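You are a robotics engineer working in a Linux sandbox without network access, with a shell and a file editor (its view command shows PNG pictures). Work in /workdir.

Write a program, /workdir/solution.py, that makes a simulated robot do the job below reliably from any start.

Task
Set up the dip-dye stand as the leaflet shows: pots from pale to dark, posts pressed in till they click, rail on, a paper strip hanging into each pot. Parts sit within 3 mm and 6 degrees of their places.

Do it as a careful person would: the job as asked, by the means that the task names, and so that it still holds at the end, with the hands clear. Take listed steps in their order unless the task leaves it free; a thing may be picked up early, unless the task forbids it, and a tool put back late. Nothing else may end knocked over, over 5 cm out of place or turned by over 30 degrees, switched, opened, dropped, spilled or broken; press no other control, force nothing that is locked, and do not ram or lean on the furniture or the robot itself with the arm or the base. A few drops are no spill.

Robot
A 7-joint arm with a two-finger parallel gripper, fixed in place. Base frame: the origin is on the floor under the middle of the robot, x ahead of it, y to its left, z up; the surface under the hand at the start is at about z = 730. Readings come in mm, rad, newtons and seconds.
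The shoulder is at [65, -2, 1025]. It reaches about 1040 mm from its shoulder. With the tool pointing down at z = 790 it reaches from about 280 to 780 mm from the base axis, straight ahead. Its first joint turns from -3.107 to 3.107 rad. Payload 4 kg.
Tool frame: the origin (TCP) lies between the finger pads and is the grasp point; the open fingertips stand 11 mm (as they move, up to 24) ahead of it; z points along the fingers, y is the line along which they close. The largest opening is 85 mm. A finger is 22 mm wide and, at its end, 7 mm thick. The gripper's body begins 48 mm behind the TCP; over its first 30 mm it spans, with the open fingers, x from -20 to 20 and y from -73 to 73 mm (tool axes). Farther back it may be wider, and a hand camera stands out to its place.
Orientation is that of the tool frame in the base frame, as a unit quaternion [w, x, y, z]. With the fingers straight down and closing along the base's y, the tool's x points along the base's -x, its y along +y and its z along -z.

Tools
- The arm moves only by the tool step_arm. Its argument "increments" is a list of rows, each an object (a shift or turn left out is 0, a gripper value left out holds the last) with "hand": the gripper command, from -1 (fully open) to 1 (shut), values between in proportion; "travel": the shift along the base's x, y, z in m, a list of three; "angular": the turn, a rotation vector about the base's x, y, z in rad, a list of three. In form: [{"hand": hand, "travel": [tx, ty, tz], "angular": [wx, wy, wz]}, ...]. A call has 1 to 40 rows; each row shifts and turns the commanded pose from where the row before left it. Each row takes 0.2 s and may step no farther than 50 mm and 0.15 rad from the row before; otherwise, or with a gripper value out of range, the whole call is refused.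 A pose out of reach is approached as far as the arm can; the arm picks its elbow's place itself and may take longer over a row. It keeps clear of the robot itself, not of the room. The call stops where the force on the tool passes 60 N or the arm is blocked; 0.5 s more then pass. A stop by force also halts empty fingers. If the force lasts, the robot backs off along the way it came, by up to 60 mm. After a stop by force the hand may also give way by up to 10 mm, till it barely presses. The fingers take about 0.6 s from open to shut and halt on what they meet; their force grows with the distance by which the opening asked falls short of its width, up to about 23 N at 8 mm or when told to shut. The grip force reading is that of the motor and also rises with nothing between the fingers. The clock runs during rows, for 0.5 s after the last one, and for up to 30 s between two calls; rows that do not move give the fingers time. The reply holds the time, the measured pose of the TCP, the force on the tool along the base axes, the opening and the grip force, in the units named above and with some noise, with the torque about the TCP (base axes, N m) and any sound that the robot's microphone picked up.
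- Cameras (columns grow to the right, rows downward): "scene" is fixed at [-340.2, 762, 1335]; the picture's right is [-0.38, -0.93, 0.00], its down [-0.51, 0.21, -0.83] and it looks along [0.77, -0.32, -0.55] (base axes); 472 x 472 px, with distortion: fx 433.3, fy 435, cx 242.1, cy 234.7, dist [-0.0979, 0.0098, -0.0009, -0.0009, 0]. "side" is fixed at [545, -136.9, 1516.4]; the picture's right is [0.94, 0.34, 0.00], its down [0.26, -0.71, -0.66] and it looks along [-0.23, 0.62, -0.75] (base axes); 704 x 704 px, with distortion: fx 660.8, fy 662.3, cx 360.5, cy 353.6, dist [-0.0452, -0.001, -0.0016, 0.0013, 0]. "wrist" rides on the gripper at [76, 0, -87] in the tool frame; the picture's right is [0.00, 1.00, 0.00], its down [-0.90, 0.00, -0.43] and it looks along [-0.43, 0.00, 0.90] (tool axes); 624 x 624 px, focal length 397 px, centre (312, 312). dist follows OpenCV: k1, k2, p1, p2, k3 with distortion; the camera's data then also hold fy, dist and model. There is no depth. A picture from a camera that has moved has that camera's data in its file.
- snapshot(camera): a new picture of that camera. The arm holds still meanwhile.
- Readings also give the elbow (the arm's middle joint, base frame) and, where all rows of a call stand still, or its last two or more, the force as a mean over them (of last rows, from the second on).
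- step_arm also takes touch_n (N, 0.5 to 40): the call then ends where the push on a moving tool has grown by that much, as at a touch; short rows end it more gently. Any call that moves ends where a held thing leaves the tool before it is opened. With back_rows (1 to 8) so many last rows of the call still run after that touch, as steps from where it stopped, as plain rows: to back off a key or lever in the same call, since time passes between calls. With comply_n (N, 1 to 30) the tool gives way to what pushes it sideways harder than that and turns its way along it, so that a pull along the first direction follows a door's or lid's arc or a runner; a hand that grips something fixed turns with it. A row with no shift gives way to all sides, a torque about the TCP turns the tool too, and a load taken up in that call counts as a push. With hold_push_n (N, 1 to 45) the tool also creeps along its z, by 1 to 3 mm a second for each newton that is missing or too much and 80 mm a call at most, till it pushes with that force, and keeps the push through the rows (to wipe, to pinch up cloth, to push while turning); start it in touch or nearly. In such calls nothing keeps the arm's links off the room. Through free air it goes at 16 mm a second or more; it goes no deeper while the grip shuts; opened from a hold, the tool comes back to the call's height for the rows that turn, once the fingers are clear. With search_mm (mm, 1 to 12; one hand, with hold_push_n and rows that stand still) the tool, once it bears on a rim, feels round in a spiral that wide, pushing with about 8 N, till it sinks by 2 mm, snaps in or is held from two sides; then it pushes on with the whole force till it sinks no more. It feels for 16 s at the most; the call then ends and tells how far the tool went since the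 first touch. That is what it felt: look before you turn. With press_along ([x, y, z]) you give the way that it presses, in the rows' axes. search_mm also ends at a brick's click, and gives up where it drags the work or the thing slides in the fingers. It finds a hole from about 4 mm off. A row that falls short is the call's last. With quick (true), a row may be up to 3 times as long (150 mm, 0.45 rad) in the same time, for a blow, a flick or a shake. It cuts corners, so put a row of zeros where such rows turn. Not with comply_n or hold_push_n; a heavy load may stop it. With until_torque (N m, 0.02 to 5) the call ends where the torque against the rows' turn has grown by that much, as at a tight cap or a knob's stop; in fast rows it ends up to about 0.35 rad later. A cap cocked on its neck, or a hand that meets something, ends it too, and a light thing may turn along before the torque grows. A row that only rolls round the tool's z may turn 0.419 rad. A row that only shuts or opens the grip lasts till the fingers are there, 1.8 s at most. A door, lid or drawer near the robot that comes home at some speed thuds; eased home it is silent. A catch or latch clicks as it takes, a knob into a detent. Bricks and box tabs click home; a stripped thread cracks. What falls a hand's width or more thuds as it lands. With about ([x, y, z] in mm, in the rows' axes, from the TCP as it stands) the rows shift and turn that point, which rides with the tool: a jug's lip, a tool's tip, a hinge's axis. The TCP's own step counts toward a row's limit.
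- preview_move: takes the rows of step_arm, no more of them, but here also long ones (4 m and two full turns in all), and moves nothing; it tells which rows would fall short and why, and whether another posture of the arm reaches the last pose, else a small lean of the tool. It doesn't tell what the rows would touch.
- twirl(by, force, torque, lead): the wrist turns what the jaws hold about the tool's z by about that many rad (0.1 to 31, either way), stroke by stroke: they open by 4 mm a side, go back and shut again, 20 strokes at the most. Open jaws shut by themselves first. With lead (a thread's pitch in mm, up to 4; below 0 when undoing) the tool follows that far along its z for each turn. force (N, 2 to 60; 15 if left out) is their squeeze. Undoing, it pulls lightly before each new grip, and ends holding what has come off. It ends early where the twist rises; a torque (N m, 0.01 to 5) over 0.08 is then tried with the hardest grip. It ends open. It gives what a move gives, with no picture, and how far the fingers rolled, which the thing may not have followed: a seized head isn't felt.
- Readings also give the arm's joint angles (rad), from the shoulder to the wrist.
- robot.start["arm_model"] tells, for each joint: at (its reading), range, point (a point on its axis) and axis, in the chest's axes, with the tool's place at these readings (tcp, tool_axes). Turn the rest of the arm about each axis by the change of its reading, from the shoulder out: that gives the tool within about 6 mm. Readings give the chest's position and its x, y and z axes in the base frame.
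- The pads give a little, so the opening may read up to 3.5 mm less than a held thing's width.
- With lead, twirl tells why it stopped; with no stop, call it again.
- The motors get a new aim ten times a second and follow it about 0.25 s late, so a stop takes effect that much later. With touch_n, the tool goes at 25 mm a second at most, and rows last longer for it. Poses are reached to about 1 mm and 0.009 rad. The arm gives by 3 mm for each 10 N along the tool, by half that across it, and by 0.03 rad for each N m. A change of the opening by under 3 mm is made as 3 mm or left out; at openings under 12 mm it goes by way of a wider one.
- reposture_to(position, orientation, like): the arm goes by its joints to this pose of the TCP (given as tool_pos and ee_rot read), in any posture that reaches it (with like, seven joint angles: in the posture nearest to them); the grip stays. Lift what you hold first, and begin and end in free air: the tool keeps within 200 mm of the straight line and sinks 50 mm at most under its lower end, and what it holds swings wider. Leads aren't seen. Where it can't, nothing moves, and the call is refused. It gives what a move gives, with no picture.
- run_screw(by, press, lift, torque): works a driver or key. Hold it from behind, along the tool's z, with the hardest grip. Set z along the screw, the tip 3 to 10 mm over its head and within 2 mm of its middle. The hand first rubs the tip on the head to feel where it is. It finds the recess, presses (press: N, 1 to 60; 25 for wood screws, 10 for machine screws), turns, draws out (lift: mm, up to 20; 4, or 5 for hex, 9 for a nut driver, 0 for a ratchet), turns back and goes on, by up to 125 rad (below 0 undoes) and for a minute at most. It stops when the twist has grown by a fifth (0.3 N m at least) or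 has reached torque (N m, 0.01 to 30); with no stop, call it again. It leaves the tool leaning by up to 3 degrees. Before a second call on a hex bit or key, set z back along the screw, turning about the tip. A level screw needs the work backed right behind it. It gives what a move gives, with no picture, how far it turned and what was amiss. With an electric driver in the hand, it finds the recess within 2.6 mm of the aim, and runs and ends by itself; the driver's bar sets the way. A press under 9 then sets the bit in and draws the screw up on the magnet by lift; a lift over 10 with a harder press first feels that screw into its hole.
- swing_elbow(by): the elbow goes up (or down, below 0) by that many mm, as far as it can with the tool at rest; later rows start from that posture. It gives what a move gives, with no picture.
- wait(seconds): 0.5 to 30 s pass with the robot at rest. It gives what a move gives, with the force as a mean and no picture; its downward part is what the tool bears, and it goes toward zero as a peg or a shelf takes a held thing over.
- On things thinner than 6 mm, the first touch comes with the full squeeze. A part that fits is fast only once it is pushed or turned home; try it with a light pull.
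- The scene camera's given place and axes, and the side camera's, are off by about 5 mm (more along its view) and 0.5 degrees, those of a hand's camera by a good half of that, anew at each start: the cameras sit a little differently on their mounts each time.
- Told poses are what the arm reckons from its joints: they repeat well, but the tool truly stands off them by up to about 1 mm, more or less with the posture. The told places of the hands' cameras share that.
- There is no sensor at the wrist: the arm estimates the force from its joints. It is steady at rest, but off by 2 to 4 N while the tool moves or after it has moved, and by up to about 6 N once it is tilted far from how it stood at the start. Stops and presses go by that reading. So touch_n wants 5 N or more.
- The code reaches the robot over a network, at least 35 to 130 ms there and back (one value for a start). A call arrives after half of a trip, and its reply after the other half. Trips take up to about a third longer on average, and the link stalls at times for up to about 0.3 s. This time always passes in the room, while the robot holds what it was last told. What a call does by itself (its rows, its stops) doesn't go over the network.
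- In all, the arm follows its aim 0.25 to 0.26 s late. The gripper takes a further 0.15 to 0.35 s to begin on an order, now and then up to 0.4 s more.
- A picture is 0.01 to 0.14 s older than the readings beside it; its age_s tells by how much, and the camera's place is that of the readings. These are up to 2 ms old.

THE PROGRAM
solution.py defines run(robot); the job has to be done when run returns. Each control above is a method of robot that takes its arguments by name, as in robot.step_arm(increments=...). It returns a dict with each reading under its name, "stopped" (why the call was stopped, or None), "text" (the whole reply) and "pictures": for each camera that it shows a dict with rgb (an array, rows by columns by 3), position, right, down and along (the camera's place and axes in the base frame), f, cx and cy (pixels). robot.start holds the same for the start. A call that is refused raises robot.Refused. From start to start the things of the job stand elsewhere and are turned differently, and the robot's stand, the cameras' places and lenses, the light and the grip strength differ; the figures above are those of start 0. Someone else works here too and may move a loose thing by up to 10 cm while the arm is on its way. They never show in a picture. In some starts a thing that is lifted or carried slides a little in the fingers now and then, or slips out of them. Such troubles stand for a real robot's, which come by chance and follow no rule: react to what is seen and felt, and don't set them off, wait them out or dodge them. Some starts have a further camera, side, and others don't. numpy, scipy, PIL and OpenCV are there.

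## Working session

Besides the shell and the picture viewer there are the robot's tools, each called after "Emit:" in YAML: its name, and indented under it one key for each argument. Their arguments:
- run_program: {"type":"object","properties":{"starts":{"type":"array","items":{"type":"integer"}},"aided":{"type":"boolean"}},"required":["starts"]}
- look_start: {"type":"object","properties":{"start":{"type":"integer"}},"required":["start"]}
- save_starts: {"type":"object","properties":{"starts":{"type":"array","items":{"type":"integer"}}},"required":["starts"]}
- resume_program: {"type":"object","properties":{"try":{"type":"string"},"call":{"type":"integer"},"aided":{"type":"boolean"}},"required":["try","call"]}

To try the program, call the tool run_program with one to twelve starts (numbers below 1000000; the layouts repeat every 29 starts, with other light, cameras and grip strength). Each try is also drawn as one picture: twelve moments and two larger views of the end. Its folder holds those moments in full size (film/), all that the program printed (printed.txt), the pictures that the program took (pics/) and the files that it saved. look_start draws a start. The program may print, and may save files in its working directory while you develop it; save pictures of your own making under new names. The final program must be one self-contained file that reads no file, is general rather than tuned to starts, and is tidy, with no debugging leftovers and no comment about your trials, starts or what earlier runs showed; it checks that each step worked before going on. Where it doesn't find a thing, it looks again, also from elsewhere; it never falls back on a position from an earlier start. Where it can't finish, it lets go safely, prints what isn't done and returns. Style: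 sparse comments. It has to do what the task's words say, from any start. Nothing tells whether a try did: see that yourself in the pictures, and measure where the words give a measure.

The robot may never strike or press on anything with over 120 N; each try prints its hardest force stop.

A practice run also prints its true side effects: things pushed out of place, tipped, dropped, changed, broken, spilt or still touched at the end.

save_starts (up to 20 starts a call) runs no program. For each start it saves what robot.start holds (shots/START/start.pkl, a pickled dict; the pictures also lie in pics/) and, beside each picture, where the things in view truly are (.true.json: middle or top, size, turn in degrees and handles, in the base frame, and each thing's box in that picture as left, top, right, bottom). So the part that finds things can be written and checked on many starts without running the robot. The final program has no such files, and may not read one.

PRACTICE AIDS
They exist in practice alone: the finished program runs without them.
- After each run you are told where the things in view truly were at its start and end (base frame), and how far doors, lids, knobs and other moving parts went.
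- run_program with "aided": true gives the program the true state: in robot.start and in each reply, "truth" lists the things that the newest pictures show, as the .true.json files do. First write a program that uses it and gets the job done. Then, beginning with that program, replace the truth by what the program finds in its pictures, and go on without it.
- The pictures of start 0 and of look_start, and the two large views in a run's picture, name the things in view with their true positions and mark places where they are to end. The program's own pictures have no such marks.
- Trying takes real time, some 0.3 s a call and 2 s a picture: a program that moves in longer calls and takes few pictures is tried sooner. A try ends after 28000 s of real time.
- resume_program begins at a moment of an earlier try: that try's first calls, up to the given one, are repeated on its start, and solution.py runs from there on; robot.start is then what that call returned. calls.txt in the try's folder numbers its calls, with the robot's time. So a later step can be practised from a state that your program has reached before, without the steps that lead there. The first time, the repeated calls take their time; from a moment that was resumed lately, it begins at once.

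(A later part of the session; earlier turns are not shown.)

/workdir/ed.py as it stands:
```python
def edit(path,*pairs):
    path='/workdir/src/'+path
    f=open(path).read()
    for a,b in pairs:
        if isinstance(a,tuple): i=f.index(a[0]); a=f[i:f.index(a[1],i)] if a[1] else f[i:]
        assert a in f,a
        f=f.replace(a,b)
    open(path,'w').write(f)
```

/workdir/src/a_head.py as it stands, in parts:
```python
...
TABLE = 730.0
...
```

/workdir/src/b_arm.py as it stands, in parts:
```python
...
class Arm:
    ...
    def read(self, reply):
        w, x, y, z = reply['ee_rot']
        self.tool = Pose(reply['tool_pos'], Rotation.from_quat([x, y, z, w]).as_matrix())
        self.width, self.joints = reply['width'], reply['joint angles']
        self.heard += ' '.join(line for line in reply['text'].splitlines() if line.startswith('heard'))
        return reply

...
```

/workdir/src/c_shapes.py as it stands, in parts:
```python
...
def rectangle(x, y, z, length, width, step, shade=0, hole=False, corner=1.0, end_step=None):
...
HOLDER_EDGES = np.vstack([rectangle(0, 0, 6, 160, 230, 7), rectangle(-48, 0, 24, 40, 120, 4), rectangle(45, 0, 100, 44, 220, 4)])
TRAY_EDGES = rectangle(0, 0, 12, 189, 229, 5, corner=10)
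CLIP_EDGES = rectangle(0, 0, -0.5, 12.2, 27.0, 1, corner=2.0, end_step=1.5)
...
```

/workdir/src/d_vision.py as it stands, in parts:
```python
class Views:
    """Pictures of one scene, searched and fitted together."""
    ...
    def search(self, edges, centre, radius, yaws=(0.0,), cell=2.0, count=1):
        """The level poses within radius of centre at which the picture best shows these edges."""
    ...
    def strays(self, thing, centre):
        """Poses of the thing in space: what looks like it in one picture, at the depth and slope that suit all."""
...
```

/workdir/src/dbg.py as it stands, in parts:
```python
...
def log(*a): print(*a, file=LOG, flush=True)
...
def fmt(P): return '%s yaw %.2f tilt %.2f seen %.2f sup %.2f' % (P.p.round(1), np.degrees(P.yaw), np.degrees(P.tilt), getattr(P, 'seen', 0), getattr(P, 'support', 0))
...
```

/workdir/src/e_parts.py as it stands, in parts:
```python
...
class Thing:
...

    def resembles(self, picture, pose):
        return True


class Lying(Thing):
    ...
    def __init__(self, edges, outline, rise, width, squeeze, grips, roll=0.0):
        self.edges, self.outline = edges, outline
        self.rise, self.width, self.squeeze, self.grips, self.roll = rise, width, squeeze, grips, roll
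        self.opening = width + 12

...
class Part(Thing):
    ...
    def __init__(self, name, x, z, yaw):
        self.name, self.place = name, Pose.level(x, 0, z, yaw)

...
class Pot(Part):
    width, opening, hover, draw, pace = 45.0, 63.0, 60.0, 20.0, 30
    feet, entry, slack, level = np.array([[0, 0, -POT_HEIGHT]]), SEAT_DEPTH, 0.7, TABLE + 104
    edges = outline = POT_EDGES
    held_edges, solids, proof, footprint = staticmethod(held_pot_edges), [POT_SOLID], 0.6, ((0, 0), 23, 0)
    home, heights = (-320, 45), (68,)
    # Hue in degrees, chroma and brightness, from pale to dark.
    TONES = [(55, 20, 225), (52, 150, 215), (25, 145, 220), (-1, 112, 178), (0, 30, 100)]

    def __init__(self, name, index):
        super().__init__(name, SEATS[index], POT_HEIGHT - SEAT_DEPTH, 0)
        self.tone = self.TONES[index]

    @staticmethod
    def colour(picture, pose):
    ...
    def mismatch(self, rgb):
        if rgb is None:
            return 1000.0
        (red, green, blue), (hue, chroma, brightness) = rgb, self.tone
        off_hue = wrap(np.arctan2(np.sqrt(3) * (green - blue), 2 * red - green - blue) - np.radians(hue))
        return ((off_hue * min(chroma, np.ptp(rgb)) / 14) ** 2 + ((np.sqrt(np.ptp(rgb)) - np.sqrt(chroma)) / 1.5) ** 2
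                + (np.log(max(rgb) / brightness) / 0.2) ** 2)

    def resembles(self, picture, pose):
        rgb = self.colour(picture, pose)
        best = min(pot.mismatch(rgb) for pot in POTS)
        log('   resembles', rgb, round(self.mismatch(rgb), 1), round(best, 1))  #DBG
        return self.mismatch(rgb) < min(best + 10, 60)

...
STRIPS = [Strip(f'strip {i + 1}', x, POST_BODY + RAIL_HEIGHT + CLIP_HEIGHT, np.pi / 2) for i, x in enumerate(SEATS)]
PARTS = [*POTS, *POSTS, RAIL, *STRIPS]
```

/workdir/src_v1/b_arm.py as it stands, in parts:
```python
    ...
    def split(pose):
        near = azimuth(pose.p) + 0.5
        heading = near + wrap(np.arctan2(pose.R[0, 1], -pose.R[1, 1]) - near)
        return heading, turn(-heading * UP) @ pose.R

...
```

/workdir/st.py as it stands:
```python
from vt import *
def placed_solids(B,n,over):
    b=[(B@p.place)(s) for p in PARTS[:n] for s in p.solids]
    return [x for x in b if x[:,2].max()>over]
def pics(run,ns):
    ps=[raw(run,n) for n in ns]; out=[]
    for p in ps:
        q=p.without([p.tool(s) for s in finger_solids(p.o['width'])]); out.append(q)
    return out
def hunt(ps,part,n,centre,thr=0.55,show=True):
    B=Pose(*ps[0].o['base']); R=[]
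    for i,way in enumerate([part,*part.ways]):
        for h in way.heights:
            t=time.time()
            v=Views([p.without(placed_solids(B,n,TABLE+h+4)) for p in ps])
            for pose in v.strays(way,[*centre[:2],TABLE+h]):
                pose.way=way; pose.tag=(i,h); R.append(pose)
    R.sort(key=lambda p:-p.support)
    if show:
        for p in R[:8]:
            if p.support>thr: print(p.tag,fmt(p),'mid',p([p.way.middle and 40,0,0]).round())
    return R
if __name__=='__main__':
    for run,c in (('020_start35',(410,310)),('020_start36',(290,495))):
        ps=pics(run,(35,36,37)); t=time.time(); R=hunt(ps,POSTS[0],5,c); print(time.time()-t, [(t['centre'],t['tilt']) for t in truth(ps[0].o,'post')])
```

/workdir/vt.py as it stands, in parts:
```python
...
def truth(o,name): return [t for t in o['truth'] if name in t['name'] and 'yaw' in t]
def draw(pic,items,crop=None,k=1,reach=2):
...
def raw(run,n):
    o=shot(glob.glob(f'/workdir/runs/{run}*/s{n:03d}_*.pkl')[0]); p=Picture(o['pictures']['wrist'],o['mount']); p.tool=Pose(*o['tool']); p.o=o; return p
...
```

```bash
cd /workdir; cat > cols3.py <<'E'
import glob,re,numpy as np,collections
wrap=lambda a:(a+np.pi)%(2*np.pi)-np.pi
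N=['cream','yellow','orange','red','brown']
D=[]
for f in sorted(glob.glob('runs/01[4-9]*/log.txt')+glob.glob('runs/02*/log.txt')):
    L=open(f).read().split('\n')
    for i,l in enumerate(L):
        m=re.match(r'\s+pot ([\d.]+) .*sup ([\d.]+) \[(.*?)\]',l)
        if m and float(m.group(1))>0.45 and float(m.group(2))>0.6:
            r,g,b=rgb=np.array(m.group(3).split(),float)
            hue=np.degrees(np.arctan2(np.sqrt(3)*(g-b),2*r-g-b)); sat=np.ptp(rgb)/rgb.max()
            k='cream' if sat<0.25 and rgb.max()>140 else 'brown' if sat<0.55 and rgb.max()<150 else 'yellow' if hue>40 else 'orange' if hue>15 else 'red'
            D.append((N.index(k),rgb))
        if l.strip().startswith('resembles') and 'TRUE' in L[i-1] and 'None' not in l and 'touch_n' not in L[i-3]:
            D.append((N.index(L[i-1].split('TRUE ')[1].split()[0]),np.array(re.search(r'\[(.*?)\]',l).group(1).split(),float)))
def old(rgb,tone):
    (red, green, blue), (hue, chroma, brightness) = rgb, tone
    off_hue = wrap(np.arctan2(np.sqrt(3) * (green - blue), 2 * red - green - blue) - np.radians(hue))
    return ((off_hue * min(chroma, np.ptp(rgb)) / 14) ** 2 + ((np.sqrt(np.ptp(rgb)) - np.sqrt(chroma)) / 1.5) ** 2 + (np.log(max(rgb) / brightness) / 0.2) ** 2)
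OT=[(55, 20, 225), (52, 150, 215), (25, 145, 220), (-1, 112, 178), (0, 30, 100)]
def new(rgb,tone):
    (red, green, blue), (hue, sat, brightness) = rgb, tone
    own=np.ptp(rgb)/max(rgb)
    off_hue = wrap(np.arctan2(np.sqrt(3) * (green - blue), 2 * red - green - blue) - np.radians(hue))
    return (off_hue * min(sat, own) / 0.07) ** 2 + ((own - sat) / 0.12) ** 2 + (np.log(max(rgb) / brightness) / 0.25) ** 2
NT=[(62,.1,220),(52,.82,205),(29,.82,215),(2,.7,165),(6,.36,82)]
for f,T in((old,OT),(new,NT)):
  for gain in (1,0.7,1.25):
    for k in range(5):
        C=np.array([[f(np.minimum(rgb*gain,255),t) for t in T] for j,rgb in D if j==k])
        own=C[:,k]; oth=np.delete(C,k,1).min(1)
        print(N[k],'own max %.0f margin min %.0f 5%% %.0f med %.0f'%(own.max(),(oth-own).min(),np.percentile(oth-own,5),np.median(oth-own)),end=' | ')
    print()
  print()
E
python cols3.py
```

```text
cream own max 8 margin min 8 5% 15 med 21 | yellow own max 6 margin min 13 5% 18 med 23 | orange own max 5 margin min 7 5% 9 med 17 | red own max 7 margin min -2 5% 0 med 13 | brown own max 11 margin min 9 5% 14 med 20 | 
cream own max 11 margin min -4 5% 0 med 8 | yellow own max 20 margin min -11 5% -6 med 18 | orange own max 17 margin min -10 5% -6 med 13 | red own max 22 margin min -18 5% -17 med 4 | brown own max 27 margin min 22 5% 28 med 34 | 
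cream own max 9 margin min 18 5% 20 med 26 | yellow own max 5 margin min 19 5% 23 med 32 | orange own max 12 margin min -7 5% -2 med 9 | red own max 6 margin min 10 5% 11 med 13 | brown own max 6 margin min 1 5% 4 med 10 | 

cream own max 8 margin min 19 5% 20 med 26 | yellow own max 3 margin min 16 5% 18 med 21 | orange own max 2 margin min 13 5% 14 med 21 | red own max 8 margin min 1 5% 5 med 16 | brown own max 7 margin min 2 5% 8 med 12 | 
cream own max 11 margin min 8 5% 9 med 14 | yellow own max 10 margin min 16 5% 19 med 22 | orange own max 8 margin min 8 5% 13 med 20 | red own max 9 margin min -4 5% -2 med 8 | brown own max 11 margin min 14 5% 16 med 21 | 
cream own max 7 margin min 26 5% 27 med 29 | yellow own max 4 margin min 17 5% 20 med 29 | orange own max 7 margin min -3 5% 1 med 12 | red own max 11 margin min -2 5% 10 med 19 | brown own max 11 margin min -5 5% 2 med 6 | 
```

```bash
cd /workdir; python - <<'E'
from ed import edit
edit('c_shapes.py',("rectangle(0, 0, 12, 189, 229, 5, corner=10)","rectangle(0, 0, 12, 187, 227, 5, corner=10)"))
edit('e_parts.py',(("    # Hue in degrees, chroma","\n\n    def __init__(self, name, index)"),"""    # Hue in degrees, saturation and brightness, from pale to dark.
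    TONES = [(62, 0.1, 220), (52, 0.82, 205), (29, 0.82, 215), (2, 0.7, 165), (6, 0.36, 82)]"""),
(("        (red, green, blue), (hue, chroma","    def resembles(self, picture, pose):\n        rgb"),"""        (red, green, blue), (hue, saturation, brightness) = rgb, self.tone
        off_hue = wrap(np.arctan2(np.sqrt(3) * (green - blue), 2 * red - green - blue) - np.radians(hue))
        own = np.ptp(rgb) / max(rgb)
        return (off_hue * min(saturation, own) / 0.07) ** 2 + ((own - saturation) / 0.12) ** 2 + (np.log(max(rgb) / brightness) / 0.25) ** 2

"""),("min(best + 10, 60)","min(best + 10, 40)"),("if rgb is None:\n            return 1000.0","if rgb is None or max(rgb) < 5:\n            return 1000.0"))
E
grep -H CASE runs/021*/log.txt | cut -c1-200
```

```text
runs/021_start37/log.txt:CASE 5 5 37 459.0 287.0 dropped
runs/021_start37/log.txt:CASE 6 5 42 563.0 277.0 dropped
runs/021_start38/log.txt:CASE 7 7 46 365.0 419.0 dropped
runs/021_start38/log.txt:CASE 7 7 55 366.0 418.0 dropped
runs/021_start38/log.txt:CASE 7 7 65 390.0 445.0 dropped
runs/021_start39/log.txt:CASE 5 5 61 407.0 284.0 dropped
runs/021_start39/log.txt:CASE 6 5 66 420.0 333.0 dropped
runs/021_start40/log.txt:CASE 5 5 37 242.0 492.0 dropped
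runs/021_start40/log.txt:CASE 6 5 42 626.0 282.0 dropped
runs/021_start41/log.txt:CASE 5 5 35 292.0 552.0 dropped
runs/021_start41/log.txt:CASE 6 5 40 603.0 286.0 dropped
runs/021_start42/log.txt:CASE 2 2 18 140.0 628.0 dropped
runs/021_start42/log.txt:CASE 3 2 24 197.0 737.0 dropped
runs/021_start42/log.txt:CASE 4 2 29 128.0 739.0 dropped
runs/021_start43/log.txt:CASE 7 7 46 432.0 495.0 dropped
runs/021_start43/log.txt:CASE 7 7 55 350.0 417.0 dropped
runs/021_start43/log.txt:CASE 7 7 64 396.0 466.0 dropped
runs/021_start44/log.txt:CASE 2 2 18 200.0 497.0 dropped
runs/021_start44/log.txt:CASE 3 2 23 138.0 633.0 dropped
runs/021_start44/log.txt:CASE 4 2 28 14.0 693.0 dropped
runs/021_start45/log.txt:CASE 8 8 55 304.0 392.0 dropped
runs/021_start45/log.txt:CASE 9 8 60 314.0 407.0 dropped
runs/021_start45/log.txt:CASE 10 8 65 365.0 377.0 dropped
runs/021_start45/log.txt:CASE 11 8 71 542.0 275.0 dropped
runs/021_start45/log.txt:CASE 12 8 76 496.0 314.0 dropped
runs/021_start46/log.txt:CASE 5 5 35 575.0 235.0 dropped
runs/021_start46/log.txt:CASE 6 5 40 611.0 288.0 dropped
runs/021_start47/log.txt:CASE 5 5 36 333.0 431.0 dropped
runs/021_start47/log.txt:CASE 6 5 41 496.0 326.0 dropped
runs/021_start48/log.txt:CASE 8 8 52 458.0 161.0 dropped
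runs/021_start48/log.txt:CASE 9 8 57 453.0 214.0 dropped
runs/021_start48/log.txt:CASE 10 8 62 516.0 198.0 dropped
runs/021_start48/log.txt:CASE 11 8 67 336.0 342.0 dropped
runs/021_start48/log.txt:CASE 12 8 72 447.0 277.0 dropped
```

```bash
cd /workdir; cat > evh.py <<'E'
from st import *
import re,sys
from multiprocessing import Pool
def cases(pat='runs/021*'):
    for f in sorted(glob.glob(pat+'/log.txt')):
        for l in open(f):
            if l.startswith('CASE'):
                a=l.split(); yield f.split('/')[1],int(a[1]),int(a[2]),int(a[3]),(float(a[4]),float(a[5]))
def centre_of(part,pose):
    lying=isinstance(pose.way,Lying)
    d={Post:40,Strip:54,Pot:28,Rail:6}[type(part)]
    return pose([d,0,0]) if lying else pose([0,0,-d])
def one(c):
    run,k,n,first,centre=c; part=PARTS[k]
    ps=pics(run,range(first,first+3)); t=time.time()
    R=hunt(ps,part,n,centre,show=False); t=time.time()-t
    name={Post:'post',Strip:'paper',Pot:'pot',Rail:'slotted'}[type(part)]
    T={}
    for p in ps:
        for x in truth(p.o,name): T[tuple(x['centre'])]=x
    out=[f'== {run} k{k} pic{first} {centre} {t:.0f}s  truth '+str([(tuple(int(v) for v in x['centre']),x['tilt']) for x in T.values()])]
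    shown=[]; nf=0
    for p in R:
        cc=centre_of(part,p)
        if any(np.linalg.norm(cc-s)<4 and w is p.way for s,w in shown): continue
        d=min([np.linalg.norm(cc-np.array(x)) for x in T] or [999])
        if d>6:
            nf+=1
            if nf>2: continue
        if p.support<0.45: break
        shown.append((cc,p.way))
        out.append(f"   {'T' if d<6 else 'F'} {p.tag} c {cc.round()} d {d:.0f} tilt {np.degrees(p.tilt):.0f} seen {p.seen:.2f} sup {p.support:.2f}")
    return '\n'.join(out)
if __name__=='__main__':
    ks=eval(sys.argv[1]); cv2.setNumThreads(1)
    with Pool(2) as P:
        for s in P.imap(one,[c for c in cases(*sys.argv[2:]) if c[1] in ks]): print(s,flush=True)
E
OMP_NUM_THREADS=1 OPENBLAS_NUM_THREADS=1 python evh.py '(5,6)'
```

```text
== 021_start37 k5 pic37 (459.0, 287.0) 14s  truth [((502, 244, 811), 0), ((566, 277, 799), 0)]
   T (0, 111) c [501. 244. 812.] d 2 tilt 0 seen 0.95 sup 0.92
   F (1, 25) c [380. 309. 749.] d 152 tilt 24 seen 0.85 sup 0.62
   F (1, 25) c [356. 337. 741.] d 187 tilt 64 seen 0.80 sup 0.57
== 021_start37 k6 pic42 (563.0, 277.0) 14s  truth [((502, 244, 811), 0), ((566, 277, 799), 0)]
   T (0, 111) c [565. 277. 799.] d 1 tilt 0 seen 1.00 sup 0.95
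   F (0, 111) c [500. 243. 780.] d 31 tilt 1 seen 0.70 sup 0.54
== 021_start39 k5 pic61 (407.0, 284.0) 13s  truth [((423, 253, 795), 41), ((468, 319, 799), 0)]
   T (1, 25) c [423. 254. 794.] d 2 tilt 49 seen 1.00 sup 0.77
   T (0, 111) c [468. 320. 799.] d 1 tilt 0 seen 0.85 sup 0.72
   F (1, 25) c [276. 375. 759.] d 194 tilt 2 seen 0.78 sup 0.50
   F (1, 25) c [294. 362. 754.] d 173 tilt 3 seen 0.85 sup 0.48
== 021_start39 k6 pic66 (420.0, 333.0) 13s  truth [((422, 253, 795), 41), ((525, 354, 751), 106)]
   T (1, 25) c [527. 355. 750.] d 3 tilt 17 seen 0.82 sup 0.89
   T (1, 85) c [423. 254. 794.] d 2 tilt 49 seen 0.90 sup 0.81
   F (1, 25) c [425. 247. 785.] d 12 tilt 39 seen 0.90 sup 0.57
   F (1, 25) c [427. 246. 790.] d 10 tilt 66 seen 0.90 sup 0.55
== 021_start40 k5 pic37 (242.0, 492.0) 13s  truth [((177, 423, 739), 90), ((627, 284, 799), 0)]
   T (1, 25) c [177. 422. 738.] d 1 tilt 1 seen 0.79 sup 0.85
   F (1, 25) c [288. 440. 755.] d 113 tilt 3 seen 0.94 sup 0.59
   F (1, 25) c [266. 452. 752.] d 94 tilt 7 seen 0.98 sup 0.49
== 021_start40 k6 pic42 (626.0, 282.0) 13s  truth [((177, 423, 739), 90), ((627, 285, 799), 0)]
   T (0, 111) c [628. 284. 799.] d 1 tilt 0 seen 1.00 sup 0.80
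   F (1, 25) c [474. 328. 751.] d 166 tilt 24 seen 0.55 sup 0.51
   F (1, 25) c [470. 331. 759.] d 168 tilt 23 seen 0.62 sup 0.47
== 021_start41 k5 pic35 (292.0, 552.0) 13s  truth [((225, 620, 747), 97), ((624, 285, 799), 0)]
   T (1, 25) c [226. 618. 748.] d 2 tilt 8 seen 1.00 sup 0.92
   F (1, 25) c [301. 508. 755.] d 136 tilt 1 seen 0.82 sup 0.75
   F (0, 111) c [271. 518. 802.] d 124 tilt 1 seen 0.68 sup 0.53
   T (1, 25) c [223. 622. 751.] d 5 tilt 25 seen 1.00 sup 0.48
== 021_start41 k6 pic40 (603.0, 286.0) 13s  truth [((225, 620, 747), 97), ((624, 285, 799), 0)]
   T (0, 111) c [624. 284. 799.] d 1 tilt 0 seen 1.00 sup 0.95
   F (1, 85) c [446. 314. 791.] d 180 tilt 9 seen 0.67 sup 0.52
   F (1, 25) c [454. 305. 757.] d 176 tilt 3 seen 0.60 sup 0.49
== 021_start46 k5 pic35 (575.0, 235.0) 14s  truth [((577, 235, 799), 0), ((627, 285, 799), 0)]
   T (0, 111) c [577. 235. 799.] d 0 tilt 0 seen 1.00 sup 0.79
   T (0, 111) c [627. 285. 799.] d 1 tilt 0 seen 0.85 sup 0.78
   F (1, 85) c [478. 305. 789.] d 121 tilt 5 seen 0.87 sup 0.48
   F (1, 25) c [479. 311. 758.] d 131 tilt 0 seen 0.93 sup 0.46
== 021_start46 k6 pic40 (611.0, 288.0) 14s  truth [((577, 235, 799), 0), ((626, 285, 799), 0)]
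   T (0, 111) c [577. 235. 799.] d 0 tilt 0 seen 0.67 sup 0.91
   T (0, 111) c [626. 286. 799.] d 1 tilt 0 seen 1.00 sup 0.71
   F (1, 85) c [478. 307. 790.] d 123 tilt 5 seen 0.67 sup 0.45
== 021_start47 k5 pic36 (333.0, 431.0) 13s  truth [((327, 351, 749), 77), ((607, 312, 799), 0)]
   T (1, 25) c [326. 350. 747.] d 2 tilt 14 seen 0.78 sup 0.87
   F (1, 25) c [447. 335. 750.] d 121 tilt 0 seen 0.85 sup 0.56
   F (1, 25) c [428. 348. 751.] d 101 tilt 7 seen 0.89 sup 0.52
== 021_start47 k6 pic41 (496.0, 326.0) 14s  truth [((327, 351, 749), 77), ((257, 152, 9), 90)]
   T (1, 25) c [326. 350. 749.] d 1 tilt 16 seen 0.76 sup 0.91
   F (1, 25) c [449. 333. 755.] d 124 tilt 1 seen 0.96 sup 0.60
   F (1, 25) c [446. 335. 757.] d 120 tilt 4 seen 0.94 sup 0.57
```

```bash
cd /workdir; OMP_NUM_THREADS=1 OPENBLAS_NUM_THREADS=1 python evh.py '(2,3,4,7,8,9,10,11,12)'
```

```text
== 021_start38 k7 pic46 (365.0, 419.0) 58s  truth [((448, 492, 736), 0)]
   T (0, 56) c [447. 492. 735.] d 1 tilt 0 seen 0.66 sup 0.72
   F (0, 34) c [404. 527. 736.] d 56 tilt 3 seen 0.64 sup 0.55
   F (0, 12) c [490. 456. 735.] d 56 tilt 0 seen 0.61 sup 0.55
== 021_start38 k7 pic55 (366.0, 418.0) 58s  truth [((433, 492, 736), 0)]
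   T (0, 56) c [432. 491. 735.] d 2 tilt 0 seen 0.74 sup 0.77
   F (0, 12) c [390. 527. 734.] d 56 tilt 1 seen 0.68 sup 0.65
   F (0, 34) c [475. 455. 734.] d 56 tilt 1 seen 0.71 sup 0.63
== 021_start38 k7 pic65 (390.0, 445.0) 41s  truth [((439, 499, 736), 180)]
   T (0, 34) c [438. 498. 735.] d 2 tilt 0 seen 0.95 sup 0.76
   F (0, 12) c [395. 534. 735.] d 56 tilt 0 seen 0.91 sup 0.64
   F (0, 12) c [481. 463. 735.] d 56 tilt 0 seen 0.92 sup 0.63
== 021_start42 k2 pic18 (140.0, 628.0) 1s  truth [((236, 564, 774), 0), ((276, 525, 774), 0), ((114, 649, 762), 0), ((153, 818, 762), 0), ((127, 740, 762), 0)]
   T (0, 68) c [127. 740. 761.] d 1 tilt 1 seen 0.67 sup 0.83
   T (0, 68) c [114. 649. 762.] d 0 tilt 0 seen 1.00 sup 0.82
   T (0, 68) c [237. 564. 774.] d 1 tilt 1 seen 0.88 sup 0.76
   T (0, 68) c [275. 525. 774.] d 1 tilt 4 seen 0.67 sup 0.68
== 021_start42 k3 pic24 (197.0, 737.0) 1s  truth [((236, 564, 774), 0), ((276, 525, 774), 0), ((114, 649, 762), 0), ((185, 765, 762), 0), ((127, 740, 762), 0)]
   T (0, 68) c [114. 650. 763.] d 1 tilt 2 seen 0.67 sup 0.86
   T (0, 68) c [127. 739. 763.] d 1 tilt 1 seen 1.00 sup 0.81
   T (0, 68) c [185. 765. 763.] d 1 tilt 1 seen 1.00 sup 0.71
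== 021_start42 k4 pic29 (128.0, 739.0) 1s  truth [((236, 564, 774), 0), ((276, 525, 774), 0), ((114, 649, 762), 0), ((185, 765, 762), 0), ((127, 739, 762), 0)]
   T (0, 68) c [113. 650. 763.] d 1 tilt 1 seen 0.73 sup 0.79
   T (0, 68) c [128. 740. 760.] d 2 tilt 1 seen 1.00 sup 0.69
   T (0, 68) c [186. 766. 761.] d 2 tilt 2 seen 1.00 sup 0.65
== 021_start43 k7 pic46 (432.0, 495.0) 39s  truth [((433, 496, 736), 0)]
   T (0, 56) c [432. 496. 735.] d 2 tilt 0 seen 0.96 sup 0.97
   F (0, 12) c [395. 538. 735.] d 57 tilt 0 seen 0.93 sup 0.78
   F (0, 12) c [470. 455. 734.] d 55 tilt 0 seen 0.93 sup 0.78
== 021_start43 k7 pic55 (350.0, 417.0) 47s  truth [((423, 496, 736), 0)]
   T (0, 12) c [422. 496. 736.] d 1 tilt 2 seen 0.65 sup 0.98
   T (0, 56) c [422. 495. 740.] d 4 tilt 4 seen 0.63 sup 0.87
   F (0, 12) c [467. 462. 736.] d 55 tilt 2 seen 0.60 sup 0.82
   F (0, 34) c [378. 530. 735.] d 57 tilt 2 seen 0.62 sup 0.81
== 021_start43 k7 pic64 (396.0, 466.0) 44s  truth [((399, 466, 736), 0)]
   T (0, 34) c [398. 466. 736.] d 1 tilt 3 seen 0.95 sup 0.97
   F (0, 34) c [442. 432. 736.] d 55 tilt 3 seen 0.92 sup 0.78
   F (0, 12) c [353. 500. 736.] d 57 tilt 2 seen 0.93 sup 0.77
== 021_start44 k2 pic18 (200.0, 497.0) 1s  truth [((144, 554, 774), 0), ((186, 519, 774), 0), ((157, 523, 830), 0), ((36, 774, 762), 0), ((13, 694, 762), 0)]
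== 021_start44 k3 pic23 (138.0, 633.0) 1s  truth [((144, 554, 774), 0), ((186, 519, 774), 0), ((157, 523, 830), 0), ((194, 635, 753), 89), ((13, 694, 762), 0)]
   T (0, 68) c [ 13. 693. 761.] d 1 tilt 1 seen 0.76 sup 0.79
   F (0, 68) c [ 13. 695. 753.] d 9 tilt 2 seen 0.80 sup 0.64
== 021_start44 k4 pic28 (14.0, 693.0) 1s  truth [((144, 554, 774), 0), ((186, 519, 774), 0), ((157, 523, 830), 0), ((194, 635, 753), 89), ((32, 773, 756), 89)]
== 021_start45 k8 pic55 (304.0, 392.0) 18s  truth [((316, 389, 810), 5), ((579, 159, 796), 0), ((609, 188, 796), 0), ((640, 216, 796), 0), ((671, 245, 796), 0)]
   F (0, 125) c [426. 314. 824.] d 133 tilt 0 seen 0.36 sup 0.71
   F (0, 125) c [243. 429. 793.] d 85 tilt 2 seen 1.00 sup 0.66
== 021_start45 k9 pic60 (314.0, 407.0) 18s  truth [((316, 389, 810), 5), ((347, 378, 819), 4), ((609, 188, 796), 0), ((640, 217, 796), 0), ((670, 245, 796), 0)]
   F (0, 125) c [225. 451. 803.] d 110 tilt 1 seen 0.62 sup 0.80
   T (0, 125) c [347. 377. 818.] d 2 tilt 2 seen 1.00 sup 0.74
   F (0, 125) c [285. 410. 818.] d 38 tilt 3 seen 1.00 sup 0.68
   T (0, 125) c [316. 394. 809.] d 5 tilt 1 seen 1.00 sup 0.65
== 021_start45 k10 pic65 (365.0, 377.0) 20s  truth [((316, 389, 810), 5), ((347, 378, 819), 4), ((366, 378, 865), 87), ((640, 217, 796), 0), ((670, 245, 796), 0)]
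   T (0, 125) c [315. 393. 811.] d 5 tilt 1 seen 1.00 sup 0.72
   F (0, 125) c [256. 415. 797.] d 66 tilt 2 seen 0.66 sup 0.68
   F (0, 125) c [232. 430. 798.] d 94 tilt 1 seen 0.65 sup 0.66
   T (0, 125) c [347. 378. 817.] d 3 tilt 3 seen 0.91 sup 0.65
== 021_start45 k11 pic71 (542.0, 275.0) 20s  truth [((316, 389, 810), 5), ((347, 378, 819), 4), ((366, 378, 865), 87), ((551, 210, 742), 86), ((670, 245, 796), 0)]
   T (1, 25) c [551. 210. 744.] d 2 tilt 4 seen 0.89 sup 0.77
   F (1, 25) c [415. 307. 742.] d 124 tilt 6 seen 0.34 sup 0.59
   F (2, 25) c [556. 203. 734.] d 12 tilt 5 seen 0.89 sup 0.56
== 021_start45 k12 pic76 (496.0, 314.0) 19s  truth [((316, 389, 810), 5), ((347, 378, 819), 4), ((366, 378, 865), 87), ((551, 210, 742), 86), ((505, 350, 757), 81)]
   F (0, 125) c [448. 291. 795.] d 91 tilt 0 seen 0.33 sup 0.92
   T (0, 125) c [344. 376. 818.] d 4 tilt 1 seen 0.68 sup 0.84
   T (1, 25) c [551. 210. 741.] d 1 tilt 3 seen 1.00 sup 0.72
   T (1, 25) c [505. 350. 756.] d 1 tilt 9 seen 0.93 sup 0.63
   F (2, 25) c [414. 316. 748.] d 97 tilt 8 seen 0.44 sup 0.56
== 021_start48 k8 pic52 (458.0, 161.0) 18s  truth [((542, 160, 742), 86), ((547, 119, 796), 0), ((573, 152, 796), 0), ((600, 184, 796), 0), ((626, 216, 796), 0)]
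   T (0, 125) c [544. 118. 794.] d 3 tilt 3 seen 0.51 sup 0.91
   T (0, 125) c [572. 151. 794.] d 2 tilt 2 seen 0.64 sup 0.85
   T (0, 125) c [602. 186. 796.] d 3 tilt 3 seen 0.65 sup 0.74
   T (1, 25) c [541. 161. 745.] d 3 tilt 4 seen 0.80 sup 0.66
   F (0, 125) c [344. 280. 775.] d 234 tilt 1 seen 0.68 sup 0.54
   F (0, 125) c [403. 219. 793.] d 160 tilt 0 seen 0.99 sup 0.53
== 021_start48 k9 pic57 (453.0, 214.0) 18s  truth [((542, 160, 742), 86), ((440, 223, 759), 85), ((573, 152, 796), 0), ((600, 184, 796), 0), ((626, 216, 796), 0)]
   T (0, 125) c [600. 185. 792.] d 4 tilt 0 seen 0.35 sup 1.00
   F (0, 125) c [573. 153. 790.] d 6 tilt 0 seen 0.32 sup 1.00
   T (1, 25) c [541. 161. 743.] d 2 tilt 3 seen 0.87 sup 0.70
   T (1, 25) c [439. 223. 760.] d 1 tilt 6 seen 0.78 sup 0.55
   F (0, 125) c [615. 207. 802.] d 16 tilt 1 seen 0.35 sup 0.53
== 021_start48 k10 pic62 (516.0, 198.0) 23s  truth [((542, 160, 742), 86), ((440, 223, 759), 85), ((454, 260, 784), 180), ((600, 184, 796), 0), ((626, 216, 796), 0)]
   T (0, 125) c [599. 182. 797.] d 2 tilt 2 seen 0.65 sup 0.86
   F (0, 125) c [630. 214. 792.] d 6 tilt 3 seen 0.65 sup 0.80
   T (1, 25) c [440. 223. 760.] d 1 tilt 7 seen 0.67 sup 0.64
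   F (0, 125) c [396. 249. 797.] d 61 tilt 2 seen 0.67 sup 0.58
== 021_start48 k11 pic67 (336.0, 342.0) 21s  truth [((542, 160, 742), 86), ((440, 223, 759), 85), ((454, 260, 784), 180), ((162, 366, 742), 87), ((626, 217, 796), 0)]
   T (2, 25) c [160. 366. 741.] d 3 tilt 1 seen 0.91 sup 0.84
   F (1, 85) c [452. 227. 791.] d 34 tilt 38 seen 0.43 sup 0.60
   F (0, 125) c [472. 254. 784.] d 19 tilt 1 seen 0.38 sup 0.55
== 021_start48 k12 pic72 (447.0, 277.0) 20s  truth [((542, 161, 742), 86), ((436, 218, 759), 85), ((430, 233, 765), 123), ((162, 366, 742), 87), ((441, 212, 766), 116)]
   T (1, 25) c [541. 162. 743.] d 1 tilt 4 seen 0.90 sup 0.75
   F (1, 25) c [532. 145. 742.] d 19 tilt 4 seen 0.79 sup 0.56
   T (1, 25) c [441. 213. 767.] d 1 tilt 24 seen 0.82 sup 0.55
   F (2, 25) c [494. 234. 745.] d 61 tilt 1 seen 1.00 sup 0.54
   T (1, 25) c [428. 233. 766.] d 2 tilt 31 seen 0.86 sup 0.52
```

```bash
cd /workdir; cat slides.py; python slides.py 'runs/0[12]*' 2>&1 | cut -c1-220 | tail -70; grep -l "left the tool" runs/*/log.txt
```

```text
import sys,re,glob
for d in sorted(sum((glob.glob(p) for p in sys.argv[1:]),[])):
    part=None; out=[]; t=0
    for l in open(d+'/log.txt'):
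        if l.startswith('PART'): part=l[5:].strip()
        m=re.search(r' t ([\d.]+)',l)
        if m: t=m.group(1)
        if l.startswith(('   slid [','   held [')):
            m=re.findall(r'\[([^\]]*)\]',l); v=[float(x) for x in m[1].split()]; r=[float(x) for x in m[2].split()]; s=float(re.search(r'sup (\S+)',l).group(1))
            if (abs(v[2])>3 or abs(v[0])>2.5 or abs(r[1])>2.2) and s>0.72: out.append(f'{part} t{t} {l[3:7]} {v[0]:.0f},{v[2]:.0f} p{r[1]:.0f} s{s}')
        if 'left the tool' in l: out.append(f'{part} t{t} OUT')
    if out: print(d[5:],' | '.join(out))
010_start2 the post at the pale end 0 t236.9 slid -6,6 p-5 s0.78
013_start5 the cream pot 0 t35.6 held -0,-4 p0 s0.81 | the red pot 0 t111.4 slid -3,-3 p-2 s0.83 | strip 4 0 t342.3 slid -4,-6 p-1 s1.0
014_start10 strip 5 0 t392.8 OUT | strip 5 1 t412.6 OUT
014_start11 the red pot 0 t117.4 slid -0,-11 p1 s0.89
014_start12 strip 1 0 t278.4 slid -3,-6 p-1 s0.82 | strip 4 0 t355.5 slid -1,-2 p-2 s0.85 | strip 5 0 t386.3 slid -6,-11 p-4 s0.81
014_start13 the cream pot 0 t61.9 slid -1,-10 p-0 s0.83
014_start14 the post at the dark end 0 t195.0 OUT
014_start15 strip 5 0 t365.2 slid -4,-8 p-1 s1.0
014_start16 strip 5 0 t388.4 held -2,-3 p-1 s0.78
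014_start17 the red pot 0 t116.1 slid 0,-4 p-1 s0.87
014_start18 strip 1 0 t283.5 held -2,-4 p-1 s1.0
014_start8 the brown pot 0 t133.9 held -2,-4 p-1 s0.77
Traceback (most recent call last):
  File "/workdir/slides.py", line 4, in <module>
    for l in open(d+'/log.txt'):
             ~~~~^^^^^^^^^^^^^^
FileNotFoundError: [Errno 2] No such file or directory: 'runs/015_start12/log.txt'
runs/014_start10/log.txt
runs/014_start14/log.txt
runs/019_start35/log.txt
```

```bash
cd /workdir; python slides.py 'runs/01[679]*' 'runs/02*' 2>&1 | cut -c1-220 | tail -70; for r in 014_start10 014_start14 019_start35; do echo == $r; grep -B7 -A3 "left the tool" runs/$r/log.txt | cut -c1-270; done
```

```text
016_start22 the yellow pot 0 t59.5 held -1,-3 p-2 s0.74
016_start27 strip 1 0 t313.6 slid 7,-9 p4 s0.86 | strip 2 0 t349.0 slid 2,6 p-0 s0.87
016_start29 strip 4 0 t411.1 slid 2,5 p0 s0.87
016_start31 strip 2 0 t323.8 slid 0,4 p-2 s0.87 | strip 3 0 t356.3 slid 2,7 p0 s0.87
017_start20 the cream pot 0 t37.4 slid 1,-19 p-0 s0.89
019_start30 strip 3 0 t328.4 slid 1,5 p0 s0.89
019_start35 the orange pot 0 t87.9 slid -3,-14 p-6 s0.9 | strip 1 1 t443.0 OUT
021_start39 the brown pot 0 t228.9 slid -1,-19 p-2 s0.81
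== 014_start10
  send 10 {} 40.0 to [554.6 262.4 914. ] err [ 1.  -1.  -0.3] [ 0.08  0.4  -0.15] F [-1.1, 1.0, 0.1] w 40.3 q [-0.   0.7 -0.8  1.6  0.7  0.9 -0.5] t 386.1 
  PIC 71 recognise
   recognise [555.6 264.3 849.3] yaw 29.68 tilt 0.00 seen 1.00 sup 0.83 [-0.7  1.  -0.6] TRUE paper [556.0, 264.0, 796.0] yaw -60.0 tilt 0
  send 11 {'touch_n': 8} None to [553.9 263.3 858.4] err [0.1 0.4 0. ] [-0.01  0.25  0.14] F [-0.2, 0.4, 0.1] w 40.3 q [ 0.   0.8 -0.7  1.7  0.8  0.7 -0.6] t 389.3 
  PIC 72 recognise
   recognise [555.8 264.3 849.5] yaw 29.44 tilt 0.02 seen 1.00 sup 0.85 [ 0.1 -0.   0.3] TRUE paper [556.0, 264.0, 796.0] yaw -60.0 tilt 0
  fingers 0 w 25.9 28.5 F [-0.2, 0.3, 0.3] [553.9 263.7 858.2] 
  send 7 {} None to [553.9 263.3 954.4] err [-0.2  0.1  0. ] [-0.01  0.25  0.14] F [-0.9, -0.3, -0.9] w 0.0 q [-0.   0.7 -0.9  1.5  0.6  1.  -0.5] t 392.8 stopped in row 7: the held thing left the tool; the commanded pose is now the measured one
TROUBLE the arm was stopped on its way
  fingers 40.0 w 40.0 0.0 F [-0.9, -0.3, -0.7] [553.7 263.4 954.1] 
  send 1 {} None to [553.7 263.4 954.4] err [ 0.   0.  -0.3] [-0.  0.  0.] F [-0.9, -0.4, -0.7] w 40.0 q [-0.   0.7 -0.9  1.5  0.6  1.  -0.5] t 394.9 
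--
   recognise [556.5 263.3 848.2] yaw 26.78 tilt 0.01 seen 1.00 sup 0.74 [-0.4  0.2 -1.9] TRUE paper [557.0, 264.0, 796.0] yaw -63.0 tilt 0
  send 11 {'touch_n': 8} None to [554.7 262.4 857.4] err [ 0.9 -0.2 -0.3] [ 0.24 -0.05 -0.17] F [-1.4, 0.0, -0.8] w 40.9 q [ 0.1  0.8 -0.7  1.7  0.8  0.7 -0.6] t 405.5 
  PIC 76 recognise
   recognise [556.6 265.1 850.1] yaw 25.96 tilt 0.01 seen 1.00 sup 0.72 [0.  1.8 1.9] TRUE paper [557.0, 264.0, 796.0] yaw -63.0 tilt 0
  send 3 {'touch_n': 8} None to [554.7 264.2 859.3] err [ 0.4 -0.6  0.2] [ 0.3  -0.03  0.18] F [-1.3, 0.0, -0.8] w 40.9 q [ 0.1  0.7 -0.7  1.7  0.8  0.7 -0.6] t 406.9 
  fingers 0 w 25.9 28.8 F [-1.3, 0.0, -0.8] [555.2 263.6 859.4] 
  send 7 {} None to [554.7 264.2 955.3] err [ 1.  -0.3  0.1] [ 0.3  -0.03  0.18] F [-0.4, 0.5, -0.3] w 25.9 q [-0.   0.6 -0.8  1.5  0.6  1.  -0.5] t 410.1 
  send 12 {} None to [306.6 397.8 999.3] err [ 39.  -21.3   0.4] [ 0.06 -0.36 -4.78] F [-0.3, 0.5, 0.1] w 0.0 q [ 0.2  0.4 -1.1  1.7  0.6  1.  -0.5] t 412.6 heard: thud | stopped in row 11: the held thing left the tool; the commanded pose is now the measured one
TROUBLE the arm was stopped on its way
  fingers 40.0 w 40.0 0.0 F [-0.7, 0.6, 0.0] [345.4 376.7 999.6] 
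  send 1 {} None to [345.6 376.5 999.7] err [-0.2  0.2 -0.1] [-0.15  0.05 -0.01] F [-0.7, 0.6, 0.0] w 40.0 q [ 0.2  0.4 -1.1  1.7  0.6  1.  -0.5] t 414.6 
== 014_start14
   recognise [558.8 274.9 837.7] yaw 41.01 tilt 0.14 seen 1.00 sup 0.87 [ 0.2 -0.  -1.5] TRUE rail [560.0, 275.0, 799.0] yaw -49.0 tilt 0
  send 15 {'touch_n': 8} None to [557.8 274.  830.5] err [-0.7  0.4 -0.6] [ 0.13  0.08 -0.02] F [1.0, 0.3, -1.2] w 34.3 q [ 0.3  0.7 -0.3  1.7  0.2  0.5  0.1] t 189.1 
  PIC 39 recognise
   recognise [558.8 274.5 838.1] yaw 41.01 tilt 0.14 seen 1.00 sup 0.90 [ 0.  -0.3  0.4] TRUE rail [560.0, 275.0, 799.0] yaw -49.0 tilt 0
  send 1 {'touch_n': 8} None to [557.9 273.7 830.9] err [-0.5  0.7 -0.5] [ 0.13  0.08 -0.02] F [1.3, 0.3, -1.2] w 34.3 q [ 0.3  0.7 -0.3  1.7  0.2  0.5  0.1] t 190.1 
  fingers 0 w 18.0 32.1 F [1.4, 0.2, -1.3] [557.4 274.3 830.4] 
  send 2 {} None to [557.9 273.7 855.9] err [-0.9  0.4 -0.1] [ 0.18 -0.02 -0.14] F [0.5, -0.7, -0.7] w 18.0 q [ 0.3  0.7 -0.3  1.6  0.2  0.6  0.1] t 192.6 
  send 8 {} None to [470.1 307.1 958.3] err [-0.1  0.5 -0.3] [0.12 0.11 0.08] F [0.2, 0.0, -0.3] w 0.0 q [ 0.3  0.4 -0.4  1.7  0.1  0.8  0.2] t 195.0 stopped in row 8: the held thing left the tool; the commanded pose is now the measured one
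TROUBLE the arm was stopped on its way
  fingers 34.0 w 34.1 0.2 F [0.2, 0.1, -0.4] [470.  307.6 957.9] 
  send 1 {} None to [470.  307.6 958. ] err [ 0.   0.  -0.1] [ 0. -0.  0.] F [0.2, 0.1, -0.4] w 34.1 q [ 0.3  0.4 -0.4  1.7  0.1  0.8  0.2] t 197.1 
== 019_start35
  PIC 63 recognise
   recognise [566.9 157.3 848.1] yaw 40.16 tilt 0.00 seen 1.00 sup 0.91 [-0.1 -0.8 -1.8] TRUE paper [567.0, 158.0, 796.0] yaw -50.0 tilt 0
  send 11 {'touch_n': 8} None to [565.4 156.  857.2] err [ 0.2  0.3 -1.2] [-0.08  0.16  0.3 ] F [1.5, -1.5, 0.6] w 39.7 q [ 0.2  0.6 -0.1  1.8 -0.1  0.6  0.5] t 438.9 
  PIC 64 recognise
   recognise [566.8 157.4 849.1] yaw 40.32 tilt 0.07 seen 1.00 sup 1.00 [-0.1  0.1  1. ] TRUE paper [567.0, 158.0, 796.0] yaw -50.0 tilt 0
  send 1 {'touch_n': 8} None to [565.3 156.1 858.2] err [ 0.4  0.2 -0.6] [-0.02  0.06  0.03] F [0.9, -1.0, -0.3] w 39.7 q [ 0.2  0.6 -0.1  1.8 -0.1  0.6  0.5] t 439.8 
  fingers 21.5 w 27.3 27.2 F [1.0, -1.0, -0.1] [565.7 156.3 857.6] 
  send 7 {} None to [565.3 156.1 954.2] err [  0.3   0.3 -26.2] [ 0.02 -0.06  0.06] F [-0.5, -1.7, -0.3] w 22.0 q [ 0.2  0.5 -0.1  1.7 -0.1  0.8  0.5] t 443.0 stopped in row 5: the held thing left the tool; the commanded pose is now the measured one
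TROUBLE the arm was stopped on its way
PART strip 1 2
  fingers 40.0 w 40.0 0.0 F [0.7, -1.2, 0.6] [565.4 156.3 928. ] 
```

```bash
cd /workdir; cat > v1.py <<'E'
from st import *
ims=[]
for run,ns in (('021_start45',(65,67,76)),('021_start48',(62,67,73))):
    for n in ns: ims.append(raw(run,n).o['pictures']['wrist']['rgb'][:,:,::-1])
cv2.imwrite('pics/v1.png',np.vstack([np.hstack(ims[:3]),np.hstack(ims[3:])]))
E
python v1.py
```

```text
(no output)
```

View /workdir/pics/v1.png

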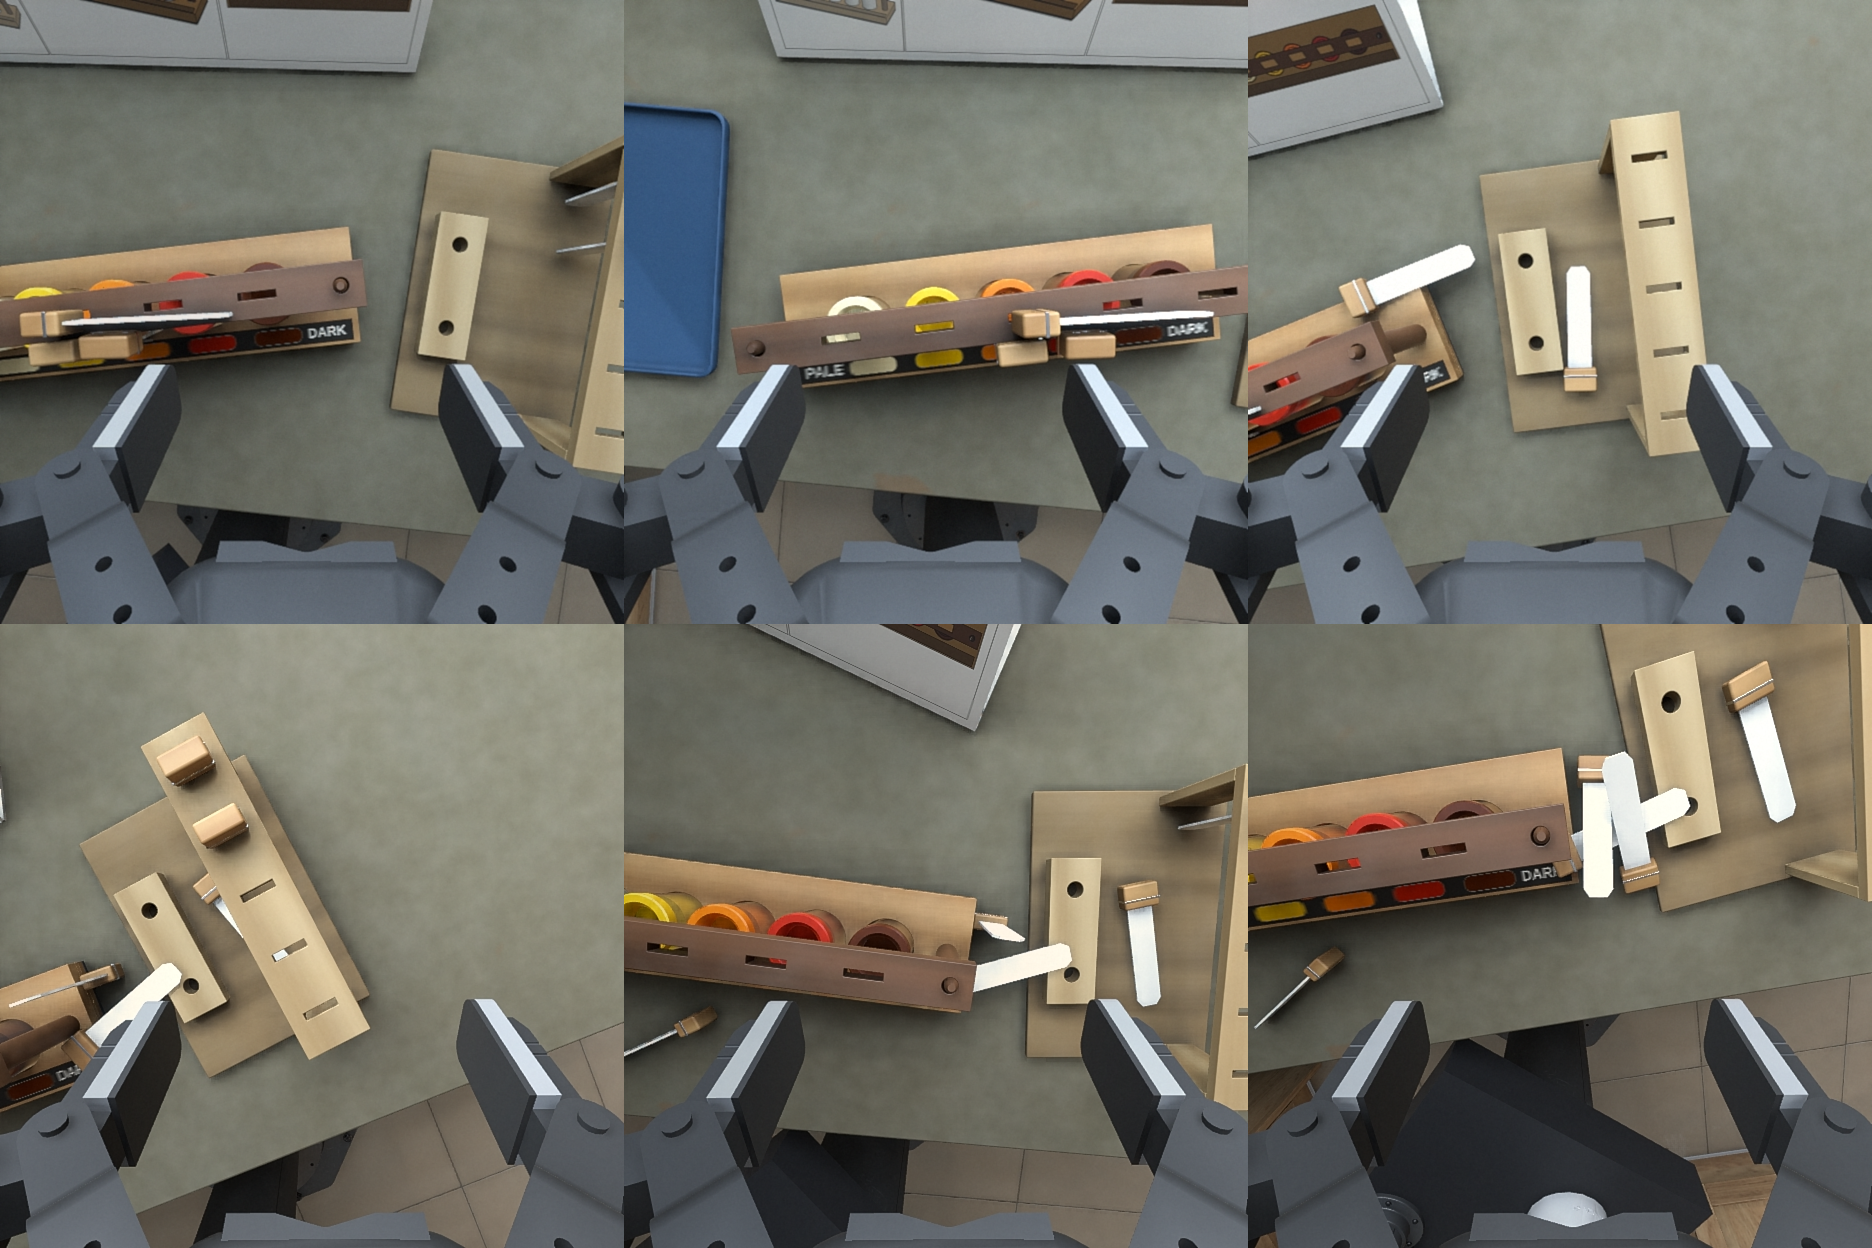

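```bash
cd /workdir; cat > v2.py <<'E'
from st import *
from evh import centre_of
ims=[]
for run,first,c,tc in (('021_start45',76,(496,314),(551,210,742)),('021_start45',76,(496,314),(505,350,757)),('021_start48',57,(453,214),(440,223,759)),('021_start48',67,(336,342),(162,366,742))):
    ps=pics(run,range(first,first+3)); part=STRIPS[0]
    R=[]
    v=Views(ps)
    for way in part.ways:
        for pose in v.strays(way,[*c,TABLE+25]): pose.way=way; R.append(pose)
    p=max([p for p in R if np.linalg.norm(centre_of(part,p)-tc)<6],key=lambda p:p.support)
    print(fmt(p))
    ims.append(np.vstack([draw(q,[(p.way.edges,p)],(centre_of(part,p),200),2) for q in ps]))
cv2.imwrite('pics/v1.png',np.hstack(ims))
E
python v2.py
```

```text
[508.1 177.3 744.5] yaw 37.23 tilt 3.44 seen 1.00 sup 0.72
[459.5 377.8 763.9] yaw -31.63 tilt 8.56 seen 1.00 sup 0.61
[390.5 246.2 765. ] yaw -25.42 tilt 5.43 seen 0.99 sup 0.49
[211.7 351.9 742.4] yaw 164.69 tilt 1.48 seen 0.91 sup 0.84
```

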